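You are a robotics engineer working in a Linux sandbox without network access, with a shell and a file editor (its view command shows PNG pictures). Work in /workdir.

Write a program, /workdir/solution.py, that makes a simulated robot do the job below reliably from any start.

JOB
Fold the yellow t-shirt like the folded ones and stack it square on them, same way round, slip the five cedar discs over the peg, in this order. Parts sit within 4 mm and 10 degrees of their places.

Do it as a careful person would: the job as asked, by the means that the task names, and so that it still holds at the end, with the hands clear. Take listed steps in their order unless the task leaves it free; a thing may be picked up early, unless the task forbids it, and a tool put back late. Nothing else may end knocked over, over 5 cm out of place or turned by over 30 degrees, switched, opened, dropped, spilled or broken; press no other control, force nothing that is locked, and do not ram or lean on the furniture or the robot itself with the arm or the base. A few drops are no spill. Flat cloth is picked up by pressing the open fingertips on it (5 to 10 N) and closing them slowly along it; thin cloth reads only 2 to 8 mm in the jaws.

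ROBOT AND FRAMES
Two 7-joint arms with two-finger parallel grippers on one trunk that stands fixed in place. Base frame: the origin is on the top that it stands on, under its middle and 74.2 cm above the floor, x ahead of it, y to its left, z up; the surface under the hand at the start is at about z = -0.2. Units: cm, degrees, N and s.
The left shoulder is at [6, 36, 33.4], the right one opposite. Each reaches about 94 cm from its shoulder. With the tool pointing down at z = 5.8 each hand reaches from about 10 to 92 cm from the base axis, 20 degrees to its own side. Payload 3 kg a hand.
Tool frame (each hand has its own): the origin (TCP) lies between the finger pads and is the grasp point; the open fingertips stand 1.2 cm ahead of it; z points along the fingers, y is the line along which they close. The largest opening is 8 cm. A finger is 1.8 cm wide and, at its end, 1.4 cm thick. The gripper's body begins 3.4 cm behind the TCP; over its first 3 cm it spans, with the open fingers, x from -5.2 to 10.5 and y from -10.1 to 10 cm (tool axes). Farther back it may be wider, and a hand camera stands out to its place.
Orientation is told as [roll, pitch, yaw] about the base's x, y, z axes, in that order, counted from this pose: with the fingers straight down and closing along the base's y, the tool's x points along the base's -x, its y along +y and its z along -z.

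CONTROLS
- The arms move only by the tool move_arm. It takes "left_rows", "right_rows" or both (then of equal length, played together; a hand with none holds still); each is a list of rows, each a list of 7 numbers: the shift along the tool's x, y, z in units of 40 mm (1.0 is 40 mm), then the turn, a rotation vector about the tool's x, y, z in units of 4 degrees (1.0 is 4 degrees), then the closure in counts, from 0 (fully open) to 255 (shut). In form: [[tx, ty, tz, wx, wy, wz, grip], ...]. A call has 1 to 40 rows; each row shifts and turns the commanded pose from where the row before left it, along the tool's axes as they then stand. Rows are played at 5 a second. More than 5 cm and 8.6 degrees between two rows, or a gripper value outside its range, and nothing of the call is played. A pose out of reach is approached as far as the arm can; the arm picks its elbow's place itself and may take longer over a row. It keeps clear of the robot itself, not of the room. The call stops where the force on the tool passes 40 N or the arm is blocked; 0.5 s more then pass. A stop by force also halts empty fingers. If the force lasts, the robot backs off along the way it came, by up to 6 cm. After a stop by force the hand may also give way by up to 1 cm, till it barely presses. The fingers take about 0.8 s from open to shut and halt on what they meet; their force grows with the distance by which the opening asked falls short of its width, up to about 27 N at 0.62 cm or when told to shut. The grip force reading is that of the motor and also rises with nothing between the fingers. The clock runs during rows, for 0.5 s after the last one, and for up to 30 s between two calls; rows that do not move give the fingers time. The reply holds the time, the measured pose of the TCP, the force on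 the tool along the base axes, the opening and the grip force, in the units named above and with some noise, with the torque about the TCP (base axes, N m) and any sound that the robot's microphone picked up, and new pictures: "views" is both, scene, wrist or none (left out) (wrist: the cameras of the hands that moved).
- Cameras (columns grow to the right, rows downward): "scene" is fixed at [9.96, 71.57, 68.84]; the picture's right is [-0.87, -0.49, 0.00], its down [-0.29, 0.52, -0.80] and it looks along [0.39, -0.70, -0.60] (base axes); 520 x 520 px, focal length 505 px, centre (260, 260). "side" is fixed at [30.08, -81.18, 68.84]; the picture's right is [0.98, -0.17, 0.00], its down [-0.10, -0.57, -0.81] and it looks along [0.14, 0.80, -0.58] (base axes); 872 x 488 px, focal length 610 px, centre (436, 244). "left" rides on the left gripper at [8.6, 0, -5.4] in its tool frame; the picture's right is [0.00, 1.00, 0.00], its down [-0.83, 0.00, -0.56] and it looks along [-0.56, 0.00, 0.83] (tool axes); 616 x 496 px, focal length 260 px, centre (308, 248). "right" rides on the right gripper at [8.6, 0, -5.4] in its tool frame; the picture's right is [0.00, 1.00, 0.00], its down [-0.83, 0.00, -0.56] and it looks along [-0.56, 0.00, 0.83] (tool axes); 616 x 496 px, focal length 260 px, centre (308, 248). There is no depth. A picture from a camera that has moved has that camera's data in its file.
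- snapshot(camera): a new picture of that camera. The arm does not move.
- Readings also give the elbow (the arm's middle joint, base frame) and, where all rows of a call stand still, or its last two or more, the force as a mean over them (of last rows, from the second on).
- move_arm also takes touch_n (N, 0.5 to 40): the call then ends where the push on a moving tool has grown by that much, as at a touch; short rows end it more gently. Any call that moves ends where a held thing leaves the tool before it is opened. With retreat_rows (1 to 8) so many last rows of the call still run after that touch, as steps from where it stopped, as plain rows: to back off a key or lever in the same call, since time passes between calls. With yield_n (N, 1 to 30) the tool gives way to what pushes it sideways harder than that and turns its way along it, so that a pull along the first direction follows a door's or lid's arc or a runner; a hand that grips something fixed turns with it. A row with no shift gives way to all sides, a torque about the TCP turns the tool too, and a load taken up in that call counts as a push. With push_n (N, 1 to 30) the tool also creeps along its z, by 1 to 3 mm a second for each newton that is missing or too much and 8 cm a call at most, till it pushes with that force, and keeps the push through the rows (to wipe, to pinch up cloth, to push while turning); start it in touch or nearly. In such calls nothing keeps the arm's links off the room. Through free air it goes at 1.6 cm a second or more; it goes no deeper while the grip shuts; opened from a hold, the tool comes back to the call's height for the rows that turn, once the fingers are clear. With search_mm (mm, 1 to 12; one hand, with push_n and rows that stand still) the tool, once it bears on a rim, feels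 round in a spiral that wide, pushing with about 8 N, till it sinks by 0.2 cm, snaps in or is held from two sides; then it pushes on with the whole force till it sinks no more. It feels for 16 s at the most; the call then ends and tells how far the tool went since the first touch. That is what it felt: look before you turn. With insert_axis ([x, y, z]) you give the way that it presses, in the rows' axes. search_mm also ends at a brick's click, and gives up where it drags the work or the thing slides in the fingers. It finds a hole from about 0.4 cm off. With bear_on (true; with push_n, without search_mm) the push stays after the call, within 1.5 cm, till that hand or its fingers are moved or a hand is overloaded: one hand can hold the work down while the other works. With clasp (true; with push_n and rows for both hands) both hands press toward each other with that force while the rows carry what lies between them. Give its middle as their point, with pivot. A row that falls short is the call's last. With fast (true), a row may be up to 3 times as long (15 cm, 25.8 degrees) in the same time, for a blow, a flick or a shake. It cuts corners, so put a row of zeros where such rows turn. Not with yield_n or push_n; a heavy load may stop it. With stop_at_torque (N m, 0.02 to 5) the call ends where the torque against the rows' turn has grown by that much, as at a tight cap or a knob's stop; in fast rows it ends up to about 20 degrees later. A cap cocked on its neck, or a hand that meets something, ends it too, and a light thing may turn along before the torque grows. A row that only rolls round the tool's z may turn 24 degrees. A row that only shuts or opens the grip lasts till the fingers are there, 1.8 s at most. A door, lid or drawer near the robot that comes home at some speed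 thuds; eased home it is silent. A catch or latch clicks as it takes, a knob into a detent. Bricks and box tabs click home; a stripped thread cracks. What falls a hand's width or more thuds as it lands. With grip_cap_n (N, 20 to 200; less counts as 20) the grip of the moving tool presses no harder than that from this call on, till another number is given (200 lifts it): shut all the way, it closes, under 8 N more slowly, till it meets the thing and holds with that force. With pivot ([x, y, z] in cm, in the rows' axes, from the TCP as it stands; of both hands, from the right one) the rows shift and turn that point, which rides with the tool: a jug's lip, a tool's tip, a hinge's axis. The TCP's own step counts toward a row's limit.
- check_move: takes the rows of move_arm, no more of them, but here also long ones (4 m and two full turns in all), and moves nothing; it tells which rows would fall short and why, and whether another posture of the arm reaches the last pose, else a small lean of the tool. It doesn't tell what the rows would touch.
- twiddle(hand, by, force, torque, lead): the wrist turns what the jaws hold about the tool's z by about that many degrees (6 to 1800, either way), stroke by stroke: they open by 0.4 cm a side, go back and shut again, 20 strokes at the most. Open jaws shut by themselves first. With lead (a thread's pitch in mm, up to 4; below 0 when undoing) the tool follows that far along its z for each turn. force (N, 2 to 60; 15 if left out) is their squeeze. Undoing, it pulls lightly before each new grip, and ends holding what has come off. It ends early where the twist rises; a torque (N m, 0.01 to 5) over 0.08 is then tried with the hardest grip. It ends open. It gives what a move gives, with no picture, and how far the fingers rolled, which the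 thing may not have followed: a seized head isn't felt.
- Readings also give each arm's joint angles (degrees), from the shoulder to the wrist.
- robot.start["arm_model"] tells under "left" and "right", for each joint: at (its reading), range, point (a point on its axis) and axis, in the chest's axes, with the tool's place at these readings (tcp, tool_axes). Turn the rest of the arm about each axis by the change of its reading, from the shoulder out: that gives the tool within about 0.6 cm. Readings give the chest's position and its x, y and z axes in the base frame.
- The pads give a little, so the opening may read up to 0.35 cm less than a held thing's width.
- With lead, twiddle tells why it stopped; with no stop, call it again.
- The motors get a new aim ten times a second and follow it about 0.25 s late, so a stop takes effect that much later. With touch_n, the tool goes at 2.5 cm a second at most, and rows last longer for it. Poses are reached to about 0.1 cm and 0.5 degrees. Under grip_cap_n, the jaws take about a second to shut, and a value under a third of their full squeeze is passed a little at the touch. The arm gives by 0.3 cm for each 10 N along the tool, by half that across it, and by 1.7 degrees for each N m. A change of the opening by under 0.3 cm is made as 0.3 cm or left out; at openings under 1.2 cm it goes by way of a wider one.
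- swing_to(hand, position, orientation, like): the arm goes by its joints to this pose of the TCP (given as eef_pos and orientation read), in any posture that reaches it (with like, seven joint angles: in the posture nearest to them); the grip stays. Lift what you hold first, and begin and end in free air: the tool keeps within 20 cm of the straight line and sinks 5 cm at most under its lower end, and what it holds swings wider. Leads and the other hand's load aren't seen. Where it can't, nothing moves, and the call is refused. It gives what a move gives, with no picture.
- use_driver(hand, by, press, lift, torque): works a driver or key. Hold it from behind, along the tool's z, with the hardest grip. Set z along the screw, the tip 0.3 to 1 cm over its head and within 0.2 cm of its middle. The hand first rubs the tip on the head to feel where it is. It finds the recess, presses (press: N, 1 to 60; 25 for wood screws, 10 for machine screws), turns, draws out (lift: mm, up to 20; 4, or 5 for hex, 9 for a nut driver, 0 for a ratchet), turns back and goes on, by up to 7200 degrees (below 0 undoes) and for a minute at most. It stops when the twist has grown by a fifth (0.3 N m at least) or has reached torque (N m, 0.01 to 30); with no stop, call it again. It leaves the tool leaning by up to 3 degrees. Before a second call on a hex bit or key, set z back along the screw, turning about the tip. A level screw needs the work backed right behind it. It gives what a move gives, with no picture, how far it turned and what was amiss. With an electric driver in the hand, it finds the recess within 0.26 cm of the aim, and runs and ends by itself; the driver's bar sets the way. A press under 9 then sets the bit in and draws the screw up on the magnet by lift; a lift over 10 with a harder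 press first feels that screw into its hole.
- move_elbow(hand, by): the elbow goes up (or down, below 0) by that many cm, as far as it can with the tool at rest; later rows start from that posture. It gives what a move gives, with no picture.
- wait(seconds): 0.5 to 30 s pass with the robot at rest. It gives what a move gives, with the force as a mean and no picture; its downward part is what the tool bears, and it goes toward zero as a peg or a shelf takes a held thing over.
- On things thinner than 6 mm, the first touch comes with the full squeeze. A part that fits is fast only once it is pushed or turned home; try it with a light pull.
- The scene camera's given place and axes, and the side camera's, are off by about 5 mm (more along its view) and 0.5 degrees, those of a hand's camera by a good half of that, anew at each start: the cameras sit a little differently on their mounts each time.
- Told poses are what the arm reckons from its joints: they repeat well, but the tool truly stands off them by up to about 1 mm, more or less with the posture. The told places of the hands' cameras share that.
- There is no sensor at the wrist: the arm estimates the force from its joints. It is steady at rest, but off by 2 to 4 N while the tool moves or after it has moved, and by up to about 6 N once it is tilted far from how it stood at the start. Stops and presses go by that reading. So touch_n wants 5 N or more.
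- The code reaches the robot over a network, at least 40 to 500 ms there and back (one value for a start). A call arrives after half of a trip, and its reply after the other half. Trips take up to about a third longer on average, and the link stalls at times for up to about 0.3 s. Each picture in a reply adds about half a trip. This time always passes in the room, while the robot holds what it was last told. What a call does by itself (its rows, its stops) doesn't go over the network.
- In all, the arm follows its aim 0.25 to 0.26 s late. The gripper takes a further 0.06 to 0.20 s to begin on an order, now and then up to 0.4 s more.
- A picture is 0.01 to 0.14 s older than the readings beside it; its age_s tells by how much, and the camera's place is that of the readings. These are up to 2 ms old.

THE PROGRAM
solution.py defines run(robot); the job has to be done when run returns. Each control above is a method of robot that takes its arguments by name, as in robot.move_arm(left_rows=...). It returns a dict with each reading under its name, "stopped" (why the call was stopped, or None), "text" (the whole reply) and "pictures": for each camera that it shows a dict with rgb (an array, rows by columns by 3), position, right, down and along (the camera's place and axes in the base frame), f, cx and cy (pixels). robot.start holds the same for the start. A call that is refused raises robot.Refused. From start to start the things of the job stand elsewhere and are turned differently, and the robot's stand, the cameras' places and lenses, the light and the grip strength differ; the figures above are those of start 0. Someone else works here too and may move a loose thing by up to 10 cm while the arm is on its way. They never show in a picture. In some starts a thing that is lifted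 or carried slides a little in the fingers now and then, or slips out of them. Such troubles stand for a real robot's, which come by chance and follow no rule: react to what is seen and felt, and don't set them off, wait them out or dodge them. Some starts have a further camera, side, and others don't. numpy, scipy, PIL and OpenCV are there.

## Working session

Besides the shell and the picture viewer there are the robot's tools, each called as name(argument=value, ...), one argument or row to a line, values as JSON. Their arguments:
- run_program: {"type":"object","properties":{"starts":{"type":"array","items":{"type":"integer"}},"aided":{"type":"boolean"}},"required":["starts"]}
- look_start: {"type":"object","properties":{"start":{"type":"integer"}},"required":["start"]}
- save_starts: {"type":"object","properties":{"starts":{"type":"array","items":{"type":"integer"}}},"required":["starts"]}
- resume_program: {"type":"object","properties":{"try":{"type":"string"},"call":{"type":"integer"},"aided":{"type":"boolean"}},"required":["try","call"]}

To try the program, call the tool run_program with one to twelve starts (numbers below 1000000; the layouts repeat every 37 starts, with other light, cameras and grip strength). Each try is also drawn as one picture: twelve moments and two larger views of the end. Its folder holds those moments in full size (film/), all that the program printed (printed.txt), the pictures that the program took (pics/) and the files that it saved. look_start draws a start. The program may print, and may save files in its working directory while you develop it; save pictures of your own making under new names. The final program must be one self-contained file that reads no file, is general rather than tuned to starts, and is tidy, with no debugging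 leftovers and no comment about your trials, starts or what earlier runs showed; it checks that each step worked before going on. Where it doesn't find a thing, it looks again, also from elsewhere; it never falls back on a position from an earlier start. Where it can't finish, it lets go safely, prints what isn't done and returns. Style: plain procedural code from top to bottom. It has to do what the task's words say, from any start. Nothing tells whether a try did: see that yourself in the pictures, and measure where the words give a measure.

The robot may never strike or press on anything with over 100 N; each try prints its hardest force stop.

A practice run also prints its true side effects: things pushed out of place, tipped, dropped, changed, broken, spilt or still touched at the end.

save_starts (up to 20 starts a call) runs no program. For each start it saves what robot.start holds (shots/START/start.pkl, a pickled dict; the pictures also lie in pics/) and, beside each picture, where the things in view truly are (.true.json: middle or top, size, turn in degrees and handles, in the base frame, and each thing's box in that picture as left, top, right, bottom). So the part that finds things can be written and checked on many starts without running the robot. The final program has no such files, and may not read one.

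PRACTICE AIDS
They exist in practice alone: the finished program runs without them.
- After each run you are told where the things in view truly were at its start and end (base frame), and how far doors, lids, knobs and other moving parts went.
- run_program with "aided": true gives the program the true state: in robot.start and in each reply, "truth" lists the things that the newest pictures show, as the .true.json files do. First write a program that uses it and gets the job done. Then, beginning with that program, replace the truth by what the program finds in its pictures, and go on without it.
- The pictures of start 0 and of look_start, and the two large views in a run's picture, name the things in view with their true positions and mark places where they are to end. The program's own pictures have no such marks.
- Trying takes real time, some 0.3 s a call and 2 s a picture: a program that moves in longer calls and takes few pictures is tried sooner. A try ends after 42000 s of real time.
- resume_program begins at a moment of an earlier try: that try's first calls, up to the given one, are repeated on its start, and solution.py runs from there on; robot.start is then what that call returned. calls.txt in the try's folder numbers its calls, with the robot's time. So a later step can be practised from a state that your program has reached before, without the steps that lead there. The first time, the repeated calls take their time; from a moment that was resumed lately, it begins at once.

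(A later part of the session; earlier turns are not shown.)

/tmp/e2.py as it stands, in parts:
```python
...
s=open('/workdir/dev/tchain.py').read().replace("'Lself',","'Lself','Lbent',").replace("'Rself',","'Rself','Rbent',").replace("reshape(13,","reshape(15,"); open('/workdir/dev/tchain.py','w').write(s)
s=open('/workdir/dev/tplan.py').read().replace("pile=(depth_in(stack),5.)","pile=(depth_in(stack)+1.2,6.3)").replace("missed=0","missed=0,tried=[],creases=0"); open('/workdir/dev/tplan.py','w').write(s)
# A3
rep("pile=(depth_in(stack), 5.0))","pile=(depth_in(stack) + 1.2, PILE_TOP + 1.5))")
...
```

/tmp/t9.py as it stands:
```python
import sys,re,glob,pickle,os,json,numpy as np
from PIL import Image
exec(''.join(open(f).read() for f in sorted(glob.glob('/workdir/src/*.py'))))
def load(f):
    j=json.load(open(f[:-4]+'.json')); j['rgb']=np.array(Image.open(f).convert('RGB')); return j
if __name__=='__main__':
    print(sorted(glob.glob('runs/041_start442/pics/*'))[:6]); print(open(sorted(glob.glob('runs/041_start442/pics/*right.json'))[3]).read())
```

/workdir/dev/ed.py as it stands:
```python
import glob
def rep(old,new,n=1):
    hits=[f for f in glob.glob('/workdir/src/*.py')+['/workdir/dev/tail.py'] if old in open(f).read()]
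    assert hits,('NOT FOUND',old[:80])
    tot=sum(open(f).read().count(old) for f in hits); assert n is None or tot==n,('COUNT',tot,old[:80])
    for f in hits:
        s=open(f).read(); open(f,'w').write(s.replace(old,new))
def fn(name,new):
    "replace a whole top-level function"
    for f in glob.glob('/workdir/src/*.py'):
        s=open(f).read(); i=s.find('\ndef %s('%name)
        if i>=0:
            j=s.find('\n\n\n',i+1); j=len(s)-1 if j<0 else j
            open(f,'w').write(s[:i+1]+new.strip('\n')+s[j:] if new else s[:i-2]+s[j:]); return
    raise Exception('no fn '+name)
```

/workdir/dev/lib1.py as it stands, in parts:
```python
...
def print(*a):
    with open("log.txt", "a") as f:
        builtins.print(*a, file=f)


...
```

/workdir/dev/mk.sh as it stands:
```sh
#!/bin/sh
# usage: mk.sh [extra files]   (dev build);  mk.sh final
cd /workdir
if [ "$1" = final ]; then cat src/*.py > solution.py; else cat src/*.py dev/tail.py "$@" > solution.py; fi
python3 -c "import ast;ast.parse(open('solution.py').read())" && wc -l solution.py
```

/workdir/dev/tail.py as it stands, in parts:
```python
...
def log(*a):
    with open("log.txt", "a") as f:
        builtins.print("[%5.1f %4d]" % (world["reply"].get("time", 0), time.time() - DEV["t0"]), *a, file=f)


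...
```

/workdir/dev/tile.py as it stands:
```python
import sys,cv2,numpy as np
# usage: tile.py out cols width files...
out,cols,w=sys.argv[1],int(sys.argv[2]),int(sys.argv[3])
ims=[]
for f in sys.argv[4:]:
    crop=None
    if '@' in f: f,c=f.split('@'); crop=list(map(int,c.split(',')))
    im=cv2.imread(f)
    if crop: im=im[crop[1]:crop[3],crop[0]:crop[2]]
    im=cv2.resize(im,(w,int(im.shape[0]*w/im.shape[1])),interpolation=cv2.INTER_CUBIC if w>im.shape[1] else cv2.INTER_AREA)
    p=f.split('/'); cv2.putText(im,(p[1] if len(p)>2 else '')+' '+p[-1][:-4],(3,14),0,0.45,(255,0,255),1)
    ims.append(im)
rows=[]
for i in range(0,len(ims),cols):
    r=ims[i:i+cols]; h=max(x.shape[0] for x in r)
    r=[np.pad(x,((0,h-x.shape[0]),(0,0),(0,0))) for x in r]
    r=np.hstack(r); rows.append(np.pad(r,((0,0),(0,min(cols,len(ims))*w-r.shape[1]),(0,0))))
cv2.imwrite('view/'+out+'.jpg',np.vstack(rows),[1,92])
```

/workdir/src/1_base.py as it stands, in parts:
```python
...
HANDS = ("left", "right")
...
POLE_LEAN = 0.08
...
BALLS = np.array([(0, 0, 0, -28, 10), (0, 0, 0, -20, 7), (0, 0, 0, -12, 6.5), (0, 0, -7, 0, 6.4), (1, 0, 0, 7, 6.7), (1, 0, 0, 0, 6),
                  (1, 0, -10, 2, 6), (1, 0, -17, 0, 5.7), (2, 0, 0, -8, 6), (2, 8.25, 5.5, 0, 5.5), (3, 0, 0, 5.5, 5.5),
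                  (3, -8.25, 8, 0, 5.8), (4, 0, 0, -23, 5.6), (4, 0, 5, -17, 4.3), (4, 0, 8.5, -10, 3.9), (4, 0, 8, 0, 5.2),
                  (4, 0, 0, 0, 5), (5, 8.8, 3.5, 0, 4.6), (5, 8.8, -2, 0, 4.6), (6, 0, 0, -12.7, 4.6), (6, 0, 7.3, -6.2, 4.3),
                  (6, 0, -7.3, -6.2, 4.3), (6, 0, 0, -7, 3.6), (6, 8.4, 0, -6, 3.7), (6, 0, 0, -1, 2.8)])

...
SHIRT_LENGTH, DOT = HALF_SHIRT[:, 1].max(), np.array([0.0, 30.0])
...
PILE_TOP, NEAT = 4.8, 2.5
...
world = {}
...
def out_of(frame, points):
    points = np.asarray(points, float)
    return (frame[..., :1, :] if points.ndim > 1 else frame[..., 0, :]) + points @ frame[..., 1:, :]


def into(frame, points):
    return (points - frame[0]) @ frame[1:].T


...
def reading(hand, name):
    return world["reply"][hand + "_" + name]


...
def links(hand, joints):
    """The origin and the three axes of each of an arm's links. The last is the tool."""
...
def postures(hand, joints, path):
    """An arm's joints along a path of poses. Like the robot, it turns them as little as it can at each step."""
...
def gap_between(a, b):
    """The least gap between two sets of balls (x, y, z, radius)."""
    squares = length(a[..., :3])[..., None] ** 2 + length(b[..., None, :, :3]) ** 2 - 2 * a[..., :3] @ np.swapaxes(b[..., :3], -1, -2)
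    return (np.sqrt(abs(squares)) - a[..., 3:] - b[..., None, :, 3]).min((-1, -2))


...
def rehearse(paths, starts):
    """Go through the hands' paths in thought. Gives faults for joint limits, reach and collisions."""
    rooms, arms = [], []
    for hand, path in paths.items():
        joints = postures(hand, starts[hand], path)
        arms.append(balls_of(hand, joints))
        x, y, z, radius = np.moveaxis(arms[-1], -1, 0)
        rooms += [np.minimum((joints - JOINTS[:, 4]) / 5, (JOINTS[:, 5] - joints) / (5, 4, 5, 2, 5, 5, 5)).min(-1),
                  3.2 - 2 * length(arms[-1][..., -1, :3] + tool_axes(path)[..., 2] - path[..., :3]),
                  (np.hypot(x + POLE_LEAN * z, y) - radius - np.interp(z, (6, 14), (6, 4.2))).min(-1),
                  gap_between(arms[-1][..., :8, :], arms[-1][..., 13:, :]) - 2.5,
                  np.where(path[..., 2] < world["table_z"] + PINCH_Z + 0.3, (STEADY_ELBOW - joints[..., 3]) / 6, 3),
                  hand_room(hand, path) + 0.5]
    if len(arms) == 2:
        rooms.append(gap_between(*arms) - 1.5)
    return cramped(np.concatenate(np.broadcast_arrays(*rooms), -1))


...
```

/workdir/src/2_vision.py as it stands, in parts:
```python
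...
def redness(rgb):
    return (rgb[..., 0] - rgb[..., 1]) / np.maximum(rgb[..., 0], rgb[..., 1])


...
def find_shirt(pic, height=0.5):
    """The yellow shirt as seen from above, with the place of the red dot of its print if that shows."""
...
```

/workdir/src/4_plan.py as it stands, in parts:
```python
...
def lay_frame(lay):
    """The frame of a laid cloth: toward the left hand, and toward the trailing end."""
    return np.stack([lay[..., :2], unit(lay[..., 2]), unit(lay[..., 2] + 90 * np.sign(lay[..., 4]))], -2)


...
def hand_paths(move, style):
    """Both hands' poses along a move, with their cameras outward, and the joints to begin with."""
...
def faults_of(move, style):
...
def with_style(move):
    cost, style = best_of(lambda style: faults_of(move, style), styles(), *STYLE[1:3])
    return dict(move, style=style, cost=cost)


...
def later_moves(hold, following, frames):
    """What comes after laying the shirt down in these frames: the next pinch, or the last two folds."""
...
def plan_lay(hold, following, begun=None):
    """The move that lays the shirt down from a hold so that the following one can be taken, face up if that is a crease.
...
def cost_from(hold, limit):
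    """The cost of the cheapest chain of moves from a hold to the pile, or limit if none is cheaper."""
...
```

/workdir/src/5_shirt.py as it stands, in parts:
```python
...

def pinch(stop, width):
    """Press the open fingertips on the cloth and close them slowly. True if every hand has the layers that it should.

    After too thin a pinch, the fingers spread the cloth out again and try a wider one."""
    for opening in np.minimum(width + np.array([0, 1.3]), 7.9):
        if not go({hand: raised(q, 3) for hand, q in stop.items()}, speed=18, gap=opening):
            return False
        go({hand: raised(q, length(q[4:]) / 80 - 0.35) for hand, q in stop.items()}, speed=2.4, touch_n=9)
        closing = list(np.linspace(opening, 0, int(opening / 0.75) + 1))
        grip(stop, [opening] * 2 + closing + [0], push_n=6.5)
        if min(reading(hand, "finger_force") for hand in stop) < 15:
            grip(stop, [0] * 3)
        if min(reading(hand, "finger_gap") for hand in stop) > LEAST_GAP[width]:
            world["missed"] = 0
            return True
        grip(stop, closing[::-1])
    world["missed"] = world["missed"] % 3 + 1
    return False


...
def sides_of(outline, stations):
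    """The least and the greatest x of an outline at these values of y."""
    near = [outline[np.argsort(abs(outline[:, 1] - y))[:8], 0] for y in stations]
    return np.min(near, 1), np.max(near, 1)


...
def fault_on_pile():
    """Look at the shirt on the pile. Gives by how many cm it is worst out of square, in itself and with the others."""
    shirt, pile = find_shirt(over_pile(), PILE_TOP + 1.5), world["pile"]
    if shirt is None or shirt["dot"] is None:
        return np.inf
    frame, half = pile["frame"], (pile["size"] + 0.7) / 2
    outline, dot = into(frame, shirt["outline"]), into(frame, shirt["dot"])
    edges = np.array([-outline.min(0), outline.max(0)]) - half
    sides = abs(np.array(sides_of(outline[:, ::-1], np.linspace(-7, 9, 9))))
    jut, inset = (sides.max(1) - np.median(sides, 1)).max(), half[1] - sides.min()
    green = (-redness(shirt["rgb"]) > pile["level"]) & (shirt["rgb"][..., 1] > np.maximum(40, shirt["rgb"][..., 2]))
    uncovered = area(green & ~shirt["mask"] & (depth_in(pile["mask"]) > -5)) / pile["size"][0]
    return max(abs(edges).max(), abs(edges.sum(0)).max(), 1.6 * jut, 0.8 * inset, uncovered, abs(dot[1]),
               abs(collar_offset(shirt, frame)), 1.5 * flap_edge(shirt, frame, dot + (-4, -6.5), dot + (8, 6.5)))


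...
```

View /workdir/view/arms.jpg

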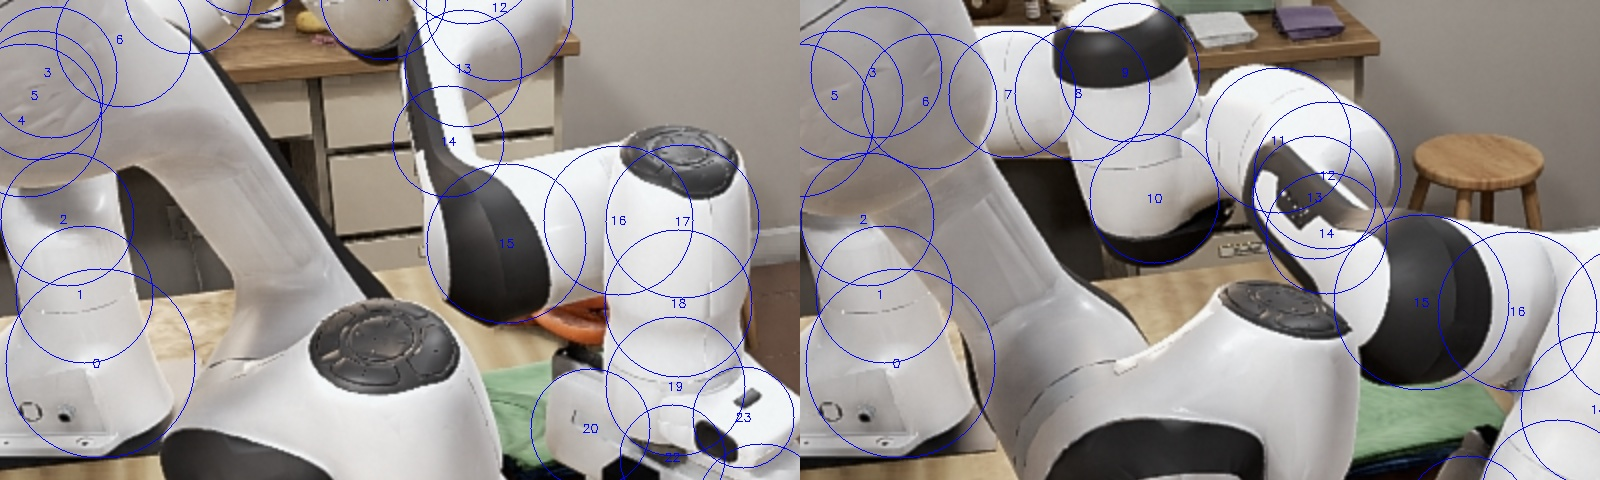

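```bash
cd /workdir && python3 - <<'E'
exec(open('dev/ed.py').read())
rep('''(6, 0, -7.3, -6.2, 4.3), (6, 0, 0, -7, 3.6),''','''(6, 0, -7.3, -6.2, 4.3), (6, 0, -6.5, -11.5, 3.3), (6, 0, 0, -7, 3.6),''')
rep('''def pinch(stop, width):''','''def arms_are_clear():
    arms = [balls_of(hand, np.array(reading(hand, "joint angles"))) for hand in HANDS]
    return gap_between(*arms) > 1 and "blocked" not in str(world["reply"]["stopped"])


def pinch(stop, width):''')
rep('''speed=18, gap=opening):
            return False
''','''speed=18, gap=opening):
            break
''')
rep('''speed=2.4, touch_n=9)
''','''speed=2.4, touch_n=9)
        if not arms_are_clear():
            break
''')
E
cat > /tmp/t44.py <<'E'
exec(open('/tmp/t9.py').read().split("if __name__")[0])
import ast,time
if sys.argv[1]=='body':
  for f in sorted(glob.glob('runs/04[0-6]_start*/log.txt')+glob.glob('runs/050_start*/log.txt')):
    last=None
    for l in open(f):
        js=re.findall(r'(\[\[[-\d, ]+\], \[[-\d, ]+\]\])',l)
        if js and re.search("body|itself|own",l) and 'remark' in l:
            J=ast.literal_eval(js[0]); o=[]
            for h,j in zip(HANDS,J):
                b=balls_of(h,np.array(j,float)); x,y,z,r=b.T; g=np.hypot(x+POLE_LEAN*z,y)-r-np.interp(z,(6,14),(6,4.2)); o.append('%.1f@%d self %.1f'%(g.min(),g.argmin(),gap_between(b[:8],b[13:])))
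            if o!=last: print(f[6:17],re.search(r"(left|right) hand",l).group(1),re.search(r"(meet|near) ([^;)]*)",l).group(2),o)
            last=o
  sys.exit()
new=balls_of
def old(hand,joints):
    m=out_of(links(hand,joints)[...,BALLS[:,0].astype(int),:,:],BALLS[:,None,1:4])[...,0,:]; return np.concatenate([m,0*m[...,:1]+BALLS[:,4:]],-1)
W={}
for f in sorted(glob.glob('runs/04[0-6]_start*/world.pkl')+glob.glob('runs/050_start*/world.pkl')):
    if '045_start462' not in f: W[int(re.search(r'start(\d+)',f).group(1))%37]=f
for k in sorted(W)[int(sys.argv[1])::2]:
    o=[]
    for balls_of in (old,new):
        world.update(pickle.load(open(W[k],'rb')),lay_costs={},missed=0,tried=[])
        c=[cost_from(("crease",s,w),np.inf)-40 for s in (1,-1) for w in (1,-1)]
        o.append('%s chain %.0f'%(np.round(c).astype(int).tolist(),cost_from(("sleeves",1,1),900)-160))
    print(k,*o,sep=' | ',flush=True)
E
python3 /tmp/t44.py body | cut -c1-120 | head -40; (OMP_NUM_THREADS=1 timeout 550 python3 /tmp/t44.py 0 > /tmp/a0.txt & OMP_NUM_THREADS=1 timeout 550 python3 /tmp/t44.py 1 > /tmp/a1.txt; wait); sort -n /tmp/a0.txt /tmp/a1.txt
```

```text
40_start407 left the robot's body ['-3.2@14 self 19.7', '20.6@0 self 15.5']
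40_start409 left the robot's body ['1.8@14 self 19.6', '20.6@0 self 10.0']
40_start413 left the robot's body ['-1.3@14 self 19.7', '20.6@0 self 19.6']
40_start416 left the robot's body ['1.0@14 self 21.2', '20.6@0 self 17.9']
40_start416 right the robot's body ['13.0@10 self 16.2', '-5.1@15 self 16.5']
40_start420 left the robot's body ['20.6@0 self 0.9', '15.9@9 self 21.7']
40_start420 left the robot's body ['20.6@0 self 0.9', '17.0@9 self 20.9']
40_start420 left the robot's body ['20.6@0 self 0.9', '17.6@14 self 20.2']
40_start420 left the robot's body ['-6.0@17 self 10.3', '13.2@10 self 16.2']
40_start420 left the robot's body ['-5.1@15 self 17.1', '13.2@10 self 16.2']
40_start421 left the robot's body ['20.6@0 self 0.7', '19.6@4 self 26.4']
40_start421 left the robot's body ['20.6@0 self 0.7', '19.6@4 self 26.6']
40_start421 left the robot's body ['20.6@0 self 0.7', '19.6@4 self 26.1']
40_start431 left the robot's body ['2.1@14 self 19.1', '20.6@0 self 15.7']
40_start431 left the robot's body ['3.0@14 self 22.5', '20.6@0 self 19.6']
40_start431 left the robot's body ['-3.5@15 self 16.7', '20.6@0 self 11.2']
40_start431 left the robot's body ['-4.2@15 self 17.3', '20.6@0 self 10.5']
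40_start431 left the robot's body ['-4.2@15 self 17.3', '20.6@0 self 11.5']
40_start431 left the robot's body ['-5.3@15 self 16.8', '18.7@9 self 13.7']
40_start431 left the robot's body ['-5.3@15 self 16.5', '19.3@4 self 15.6']
40_start431 left the robot's body ['-5.6@15 self 16.5', '17.6@9 self 13.8']
40_start431 left the robot's body ['-5.3@15 self 16.8', '19.3@9 self 15.2']
40_start431 left the robot's body ['-5.5@15 self 16.3', '18.7@9 self 13.8']
40_start436 left the robot's body ['-3.2@14 self 21.5', '20.6@0 self 15.5']
40_start436 left the robot's body ['-3.2@14 self 21.5', '20.6@0 self 15.8']
40_start436 left the robot's body ['-3.2@14 self 21.5', '20.6@0 self 15.2']
40_start436 left the robot's body ['-3.0@24 self 13.1', '20.6@0 self 17.9']
40_start436 left the robot's body ['-3.0@24 self 13.1', '20.6@0 self 17.1']
40_start436 left the robot's body ['-3.6@24 self 12.8', '20.6@0 self 17.7']
40_start436 right the robot's body ['19.1@4 self 18.5', '-0.1@20 self 11.1']
40_start436 right the robot's body ['19.1@4 self 18.5', '-0.3@20 self 11.1']
40_start436 left the robot's body ['-3.2@15 self 19.0', '20.6@0 self 1.9']
40_start436 left the robot's body ['-3.2@14 self 19.0', '20.6@0 self 2.0']
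40_start436 left the robot's body ['-4.0@15 self 15.6', '19.6@4 self 14.7']
41_start24/ left the robot's body ['0.5@14 self 21.7', '20.6@0 self 17.9']
41_start24/ left the robot's body ['0.5@14 self 21.7', '20.6@0 self 17.8']
41_start421 left the robot's body ['20.6@0 self 0.8', '19.2@4 self 25.7']
41_start421 left the robot's body ['20.6@0 self 1.0', '19.3@4 self 26.2']
41_start421 left the robot's body ['20.6@0 self 0.8', '19.4@4 self 27.1']
42_start421 left the robot's body ['20.6@0 self 0.9', '14.1@9 self 25.9']
0 | [2, 184, 1, 21] chain 8 | [3, 4, 2, 6] chain 9
1 | [118, 58, 131, 66] chain 68 | [53, 230, 196, 10] chain 20
2 | [24, 48, 25, 46] chain 30 | [30, 10, 43, 6] chain 21
3 | [37, 72, 77, 36] chain 47 | [66, 42, 81, 7] chain 12
4 | [40, 783, 173, 54] chain 45 | [90, 23, 128, 5] chain 14
5 | [39, 246, 53, 39] chain 55 | [108, 51, 48, 21] chain 58
6 | [279, 454, 1012, 36] chain 51 | [227, 534, 2494, 14] chain 32
7 | [7, 21, 5, 12] chain 12 | [8, 6, 10, 3] chain 14
8 | [3, 41, 16, 77] chain 3 | [5, 3, 26, 5] chain 6
9 | [2, 23, 1, 20] chain 3 | [2, 4, 4, 4] chain 9
10 | [53, 4756, 35, 92] chain 39 | [34, 85, 67, 9] chain 11
11 | [1, 13, 2, 20] chain 4 | [3, 15, 1, 5] chain 3
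12 | [19, 11812, 20, 34] chain 21 | [15, 16, 51, 5] chain 16
13 | [3, 43, 10, 43] chain 11 | [4, 11, 24, 3] chain 6
15 | [56, 233, 119, 22] chain 34 | [76, 128, 130, 10] chain 24
```

```bash
cd /workdir && cat > /tmp/t45.py <<'E'
exec(open('/tmp/t9.py').read().split("if __name__")[0])
import ast
seen=set()
for f in sorted(glob.glob('runs/03[0-9]_start*/log.txt')+glob.glob('runs/04[0-6]_start*/log.txt')+glob.glob('runs/050_start*/log.txt')):
    for l in open(f):
        js=re.findall(r'(\[\[[-\d, ]+\], \[[-\d, ]+\]\])',l)
        if js and re.search("blocked \(.*body",l) and 'remark' in l:
            h=re.search(r"\((left|right) hand",l).group(1); j=ast.literal_eval(js[0])[HANDS.index(h)]
            b=balls_of(h,np.array(j,float)); x,y,z,r=b.T; g=np.hypot(x+POLE_LEAN*z,y)-r-np.interp(z,(6,14),(6,4.2)); i=g.argmin()
            key=(f,i,round(g.min()))
            if g.min()<8 and key not in seen: print(f[6:17],h[0],'%.1f@%d'%(g.min(),i),b[i].round(1).tolist(),'next',[(int(k),round(g[k],1)) for k in np.argsort(g)[1:3]])
            seen.add(key)
ok=[];bad=[]
for d in sorted(glob.glob('runs/04[0-6]_start*')+glob.glob('runs/050_start*')):
    if not os.path.exists(d+'/world.pkl'): continue
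    world.update(pickle.load(open(d+'/world.pkl','rb')))
    for blk in open(d+'/log.txt').read().split('look o')[1:]:
        if not os.path.exists(d+'/m%s.pkl'%blk[:2]): continue
        m=pickle.load(open(d+'/m%s.pkl'%blk[:2],'rb')); paths,j0=hand_paths(m,m['style'])
        b=balls_of('left',postures('left',j0['left'],paths['left'])); x,y,z,r=np.moveaxis(b,-1,0); g=np.hypot(x+POLE_LEAN*z,y)-r-np.interp(z,(6,14),(6,4.2))
        k=np.unravel_index(g.argmin(),g.shape)
        if g.min()<4:
            if "robot's body" in blk: bad.append((round(g.min(),1),int(k[1])))
            elif 'give_up' not in blk: ok.append((round(g.min(),1),int(k[1])))
print('ok',' '.join('%.1f@%d'%t for t in sorted(ok)[:70])); print('bad',' '.join('%.1f@%d'%t for t in sorted(bad)))
E
python3 /tmp/t45.py 2>/dev/null
```

```text
50_start486 l -3.1@15 [3.0, -3.8, 24.9, 5.2] next [(14, np.float64(-3.0)), (13, np.float64(0.5))]
50_start486 l -3.3@14 [1.8, -0.7, 36.0, 3.9] next [(15, np.float64(-3.0)), (13, np.float64(0.3))]
ok -6.4@14 -5.4@14 -5.3@15 -5.2@15 -5.1@14 -5.1@15 -5.0@14 -5.0@14 -5.0@15 -4.8@14 -4.7@15 -4.6@14 -4.6@15 -4.5@15 -4.4@15 -4.3@14 -4.3@15 -4.2@14 -4.1@15 -4.0@14 -3.9@14 -3.8@14 -3.8@15 -3.7@14 -3.7@15 -3.7@15 -3.6@14 -3.6@15 -3.5@15 -3.4@14 -3.4@14 -3.3@14 -3.3@15 -3.2@14 -3.2@15 -3.2@15 -3.0@14 -2.9@14 -2.9@14 -2.9@15 -2.9@15 -2.9@15 -2.8@15 -2.7@14 -2.7@14 -2.7@15 -2.5@14 -2.5@14 -2.5@14 -2.5@15 -2.5@15 -2.5@15 -2.4@14 -2.3@14 -2.3@14 -2.3@14 -2.3@15 -2.3@15 -2.2@14 -2.2@14 -2.2@15 -2.1@14 -2.1@14 -2.1@14 -2.1@15 -2.1@15 -2.0@15 -2.0@15 -1.9@14 -1.9@14
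bad -7.0@14 -6.9@14 -6.9@15 -6.8@15 -6.8@15 -6.7@15 -6.7@15 -6.3@14 -6.3@14 -5.5@14 -4.8@14 -4.3@14 -4.3@14 -3.7@15 -3.4@15 -2.9@14 -1.9@14 -1.5@14 -1.4@14 -0.9@14 -0.3@14 -0.1@14 0.1@14 1.2@14 1.3@13
```

```bash
cd /workdir && python3 - <<'E'
exec(open('dev/ed.py').read())
rep('np.interp(z, (6, 14), (6, 4.2))','np.interp(z, (6, 14, 22), (6, 4.2, 2.8))')
E
sed -i 's/for balls_of in (old,new):/for balls_of in (new,):/; s/for k in sorted(W)\[int/for k in sorted(W)[14:][int/' /tmp/t44.py
(OMP_NUM_THREADS=1 timeout 560 python3 /tmp/t44.py 0 > /tmp/a0.txt & OMP_NUM_THREADS=1 timeout 560 python3 /tmp/t44.py 1 > /tmp/a1.txt; wait); sort -n /tmp/a0.txt /tmp/a1.txt
```

```text
14 | [5474, 419, 12728, 81] chain 149
15 | [76, 94, 89, 10] chain 24
16 | [82, 28, 258, 15] chain 28
17 | [6779, 1136, 72305, 43] chain 93
18 | [38, 34, 1365, 4] chain 10
19 | [32, 8, 7, 7] chain 9
20 | [17, 7, 38, 4] chain 19
21 | [38, 16, 47, 5] chain 8
22 | [41, 19, 83, 5] chain 6
23 | [16, 41, 61, 9] chain 23
24 | [143, 17639, 452, 184] chain 192
25 | [7, 2, 15, 5] chain 16
26 | [183, 65, 80, 70] chain 79
27 | [22, 6, 21, 4] chain 27
28 | [1232, 2532, 1638, 58] chain 79
29 | [38, 48, 69, 61] chain 105
30 | [45, 8, 30, 5] chain 13
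31 | [84, 26, 65, 5] chain 12
32 | [20, 12, 499, 13] chain 34
33 | [1, 2, 3, 3] chain 4
34 | [3, 2, 7, 5] chain 10
35 | [9, 4, 23, 35] chain 12
36 | [31, 5, 19, 7] chain 20
```

```bash
cd /workdir && cat > /tmp/t46.py <<'E'
exec(open('/tmp/t44.py').read().split("if sys.argv[1]=='body'")[0]); exec('new=balls_of'+open('/tmp/t44.py').read().split('new=balls_of')[1].split('for k in sorted(W)')[0])
KINDS = ['Llim', 'Lreach', 'Lpole', 'Lself', 'Lbent', 'Lhand', 'Rlim', 'Rreach', 'Rpole', 'Rself', 'Rbent', 'Rhand', 'arms', 'Ltip', 'Rtip']
def why(m,style):
    f=faults_of(m,style)[:-16].reshape(15,-1); r=np.where(f<.85,3-2*f,np.where(f<4.15,(4.75-f)/3,(5.95-f)/9))
    return '[%d] '%(f**2).sum()+' '.join('%s%.1f@%d'%(k,x.min(),x.argmin()) for k,x in zip(KINDS,r) if x.min()<1.0)
if __name__=='__main__':
 for k in map(int,sys.argv[1:]):
    for balls_of in (old,new):
        world.update(pickle.load(open(W[k],'rb')),lay_costs={},missed=0,tried=[])
        P=[(plan_lay(("crease",s,w),None),("crease",s,w)) for s in (1,-1) for w in (1,-1)]
        m,h=min(P,key=lambda p:p[0]['cost']); L=[with_style(x) for x in later_moves(h,None,lay_frame(m['lay']))]
        print(k,balls_of.__name__[:3],[int(p[0]['cost']) for p in P],m['lay'].round().tolist(),why(m,m['style']),*[why(x,x['style']) for x in L],flush=True)
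E
(OMP_NUM_THREADS=1 python3 /tmp/t46.py 14 17 24 > /tmp/a0.txt & OMP_NUM_THREADS=1 python3 /tmp/t46.py 26 28 29 > /tmp/a1.txt; wait); cat /tmp/a0.txt /tmp/a1.txt
```

```text
14 old [8376, 11024, 3856, 477] [45.0, -44.0, 72.0, 40.0, 31.0] [143] Llim-0.5@8 arms0.3@0 Ltip0.9@6 [16] Rlim1.0@12 Rbent0.6@2 [197] Llim-0.8@2 arms0.6@4
14 bal [5474, 419, 12727, 81] [48.0, -39.0, 84.0, 40.0, 32.0] [11] Ltip0.9@6 Rtip0.9@6 [7]  [37] Llim0.6@2 arms0.3@4
17 old [513, 303, 10402, 52] [51.0, -38.0, 81.0, 40.0, 34.0] [9] Ltip0.9@6 Rtip0.9@6 [0]  [14] arms0.4@4
17 bal [6778, 1135, 72305, 42] [50.0, -36.0, 86.0, 40.0, 31.0] [5] Rtip0.9@6 [1]  [15] arms0.4@4
24 old [3613, 1502, 455, 143] [49.0, -41.0, 78.0, 40.0, 34.0] [18] Lhand0.5@6 Ltip0.9@6 [6]  [49] Llim0.1@2 arms0.3@4
24 bal [142, 17638, 452, 184] [51.0, -28.0, 144.0, 40.0, 26.0] [28] arms0.4@2 Ltip0.9@6 Rtip0.9@6 [7] Rtip0.9@12 [4] 
26 old [90, 303, 172, 33] [52.0, -38.0, 81.0, 40.0, 35.0] [3]  [1]  [16] arms0.3@4
26 bal [183, 65, 79, 69] [37.0, -34.0, 79.0, 40.0, -30.0] [12] Lhand0.5@6 [1]  [23] arms0.2@4
28 old [1187, 19363, 1206, 33] [51.0, -39.0, 77.0, 40.0, 32.0] [5] Ltip0.9@6 [1]  [12] arms0.5@4
28 bal [1232, 2531, 1638, 57] [49.0, -42.0, 73.0, 40.0, 31.0] [2]  [8] Rbent0.8@2 [29] Llim0.7@2 arms0.2@4
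29 old [30, 1198, 306, 118] [45.0, -2.0, 139.0, 41.0, 36.0] [14] Lpole0.9@2 Rtip0.9@6 [0]  [1] 
29 bal [37, 47, 69, 61] [46.0, -5.0, 121.0, 41.0, 33.0] [13] Lhand1.0@6 Ltip0.9@6 Rtip0.9@6 [0]  [8] Rbent0.9@2
```

```bash
cd /workdir && cat > /tmp/t47.py <<'E'
exec(open('/tmp/t9.py').read().split("if __name__")[0])
R=[]
for d in sorted(glob.glob('runs/04[0-6]_start*')+glob.glob('runs/050_start*')):
    if not os.path.exists(d+'/world.pkl'): continue
    world.update(pickle.load(open(d+'/world.pkl','rb'))); txt=open(d+'/log.txt').read()
    for k,n in enumerate(re.findall(r'look o(\d+)[^\n]*\n[^\n]*FINAL widths',txt)):
        pic,t=pickle.load(open(d+'/o%s.pkl'%n,'rb')); over_pile=lambda:pic
        s=find_shirt(pic,PILE_TOP+1.5)
        if s is None or s['dot'] is None: continue
        fr=world['pile']['frame']; o=into(fr,s['outline']); dot=into(fr,s['dot'])
        lo,hi=sides_of(o,np.linspace(-7,7,15))
        R.append((round(np.median(lo)-o[:,0].min(),1),round(dot[0]-o[:,0].min(),1),round(dot[0]-np.median(lo),1),round(fault_on_pile(),1),d+'/final%d.png'%(k+1)))
R.sort(reverse=True); print(len(R),np.percentile([r[0] for r in R],[5,25,50,75,90,95]),np.percentile([r[1] for r in R],[5,25,50,75,90,95]))
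for r in R[:12]: print(*r)
os.system('python3 dev/tile.py g 6 300 '+' '.join(r[-1]+'@0,0,300,340' for r in R[:12]))
E
python3 /tmp/t47.py 2>/dev/null
```

```text
77 [0.4  0.6  0.8  0.9  1.24 1.32] [11.2  11.8  12.2  12.4  12.7  12.82]
1.7 12.5 10.8 2.0 runs/040_start409/final1.png
1.6 12.6 11.1 5.9 runs/040_start421/final1.png
1.4 13.2 11.8 1.7 runs/050_start491/final1.png
1.4 12.2 10.7 1.5 runs/046_start475/final1.png
1.3 12.4 11.1 2.4 runs/042_start452/final1.png
1.3 12.2 10.9 2.9 runs/042_start453/final1.png
1.3 12.2 10.9 1.8 runs/046_start462/final1.png
1.3 11.0 9.7 2.7 runs/046_start469/final2.png
1.2 12.0 10.9 2.0 runs/050_start485/final1.png
1.1 12.9 11.8 1.3 runs/045_start464/final1.png
1.1 12.6 11.5 1.8 runs/040_start407/final1.png
1.1 12.4 11.4 2.0 runs/046_start474/final1.png
```

View /workdir/view/g.jpg

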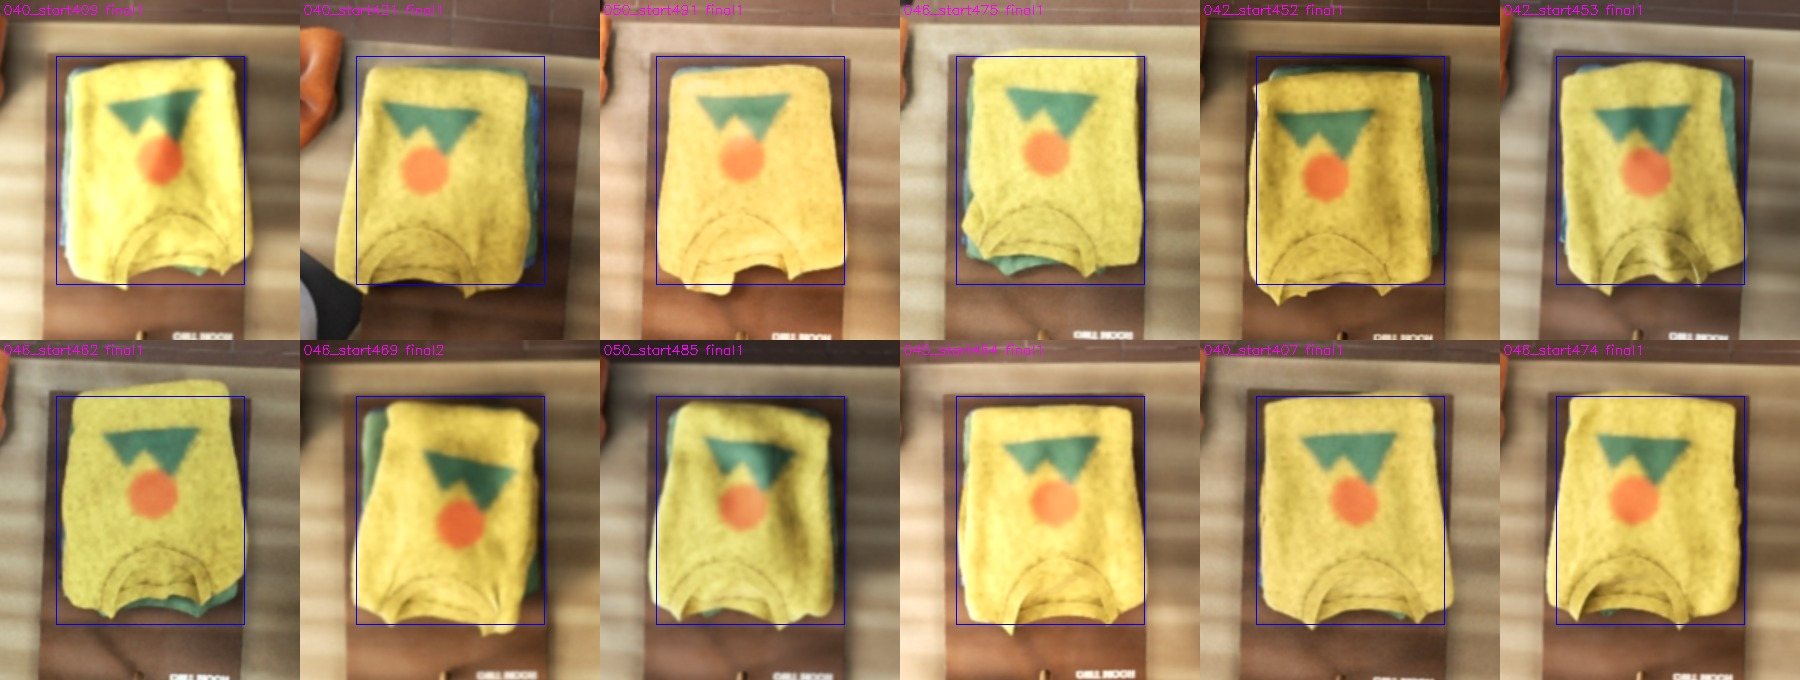

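```bash
cd /workdir && python3 - <<'E'
exec(open('dev/ed.py').read())
rep('''    green = (-redness(shirt["rgb"]) > pile["level"])''','''    past_collar = dot[0] - outline[:, 0].min() - (SHIRT_LENGTH - DOT[1])
    green = (-redness(shirt["rgb"]) > pile["level"])''')
rep('1.6 * jut, 0.8 * inset,','1.6 * jut, 1.4 * past_collar, 0.8 * inset,')
E
dev/mk.sh
```

```text
1870 solution.py
```

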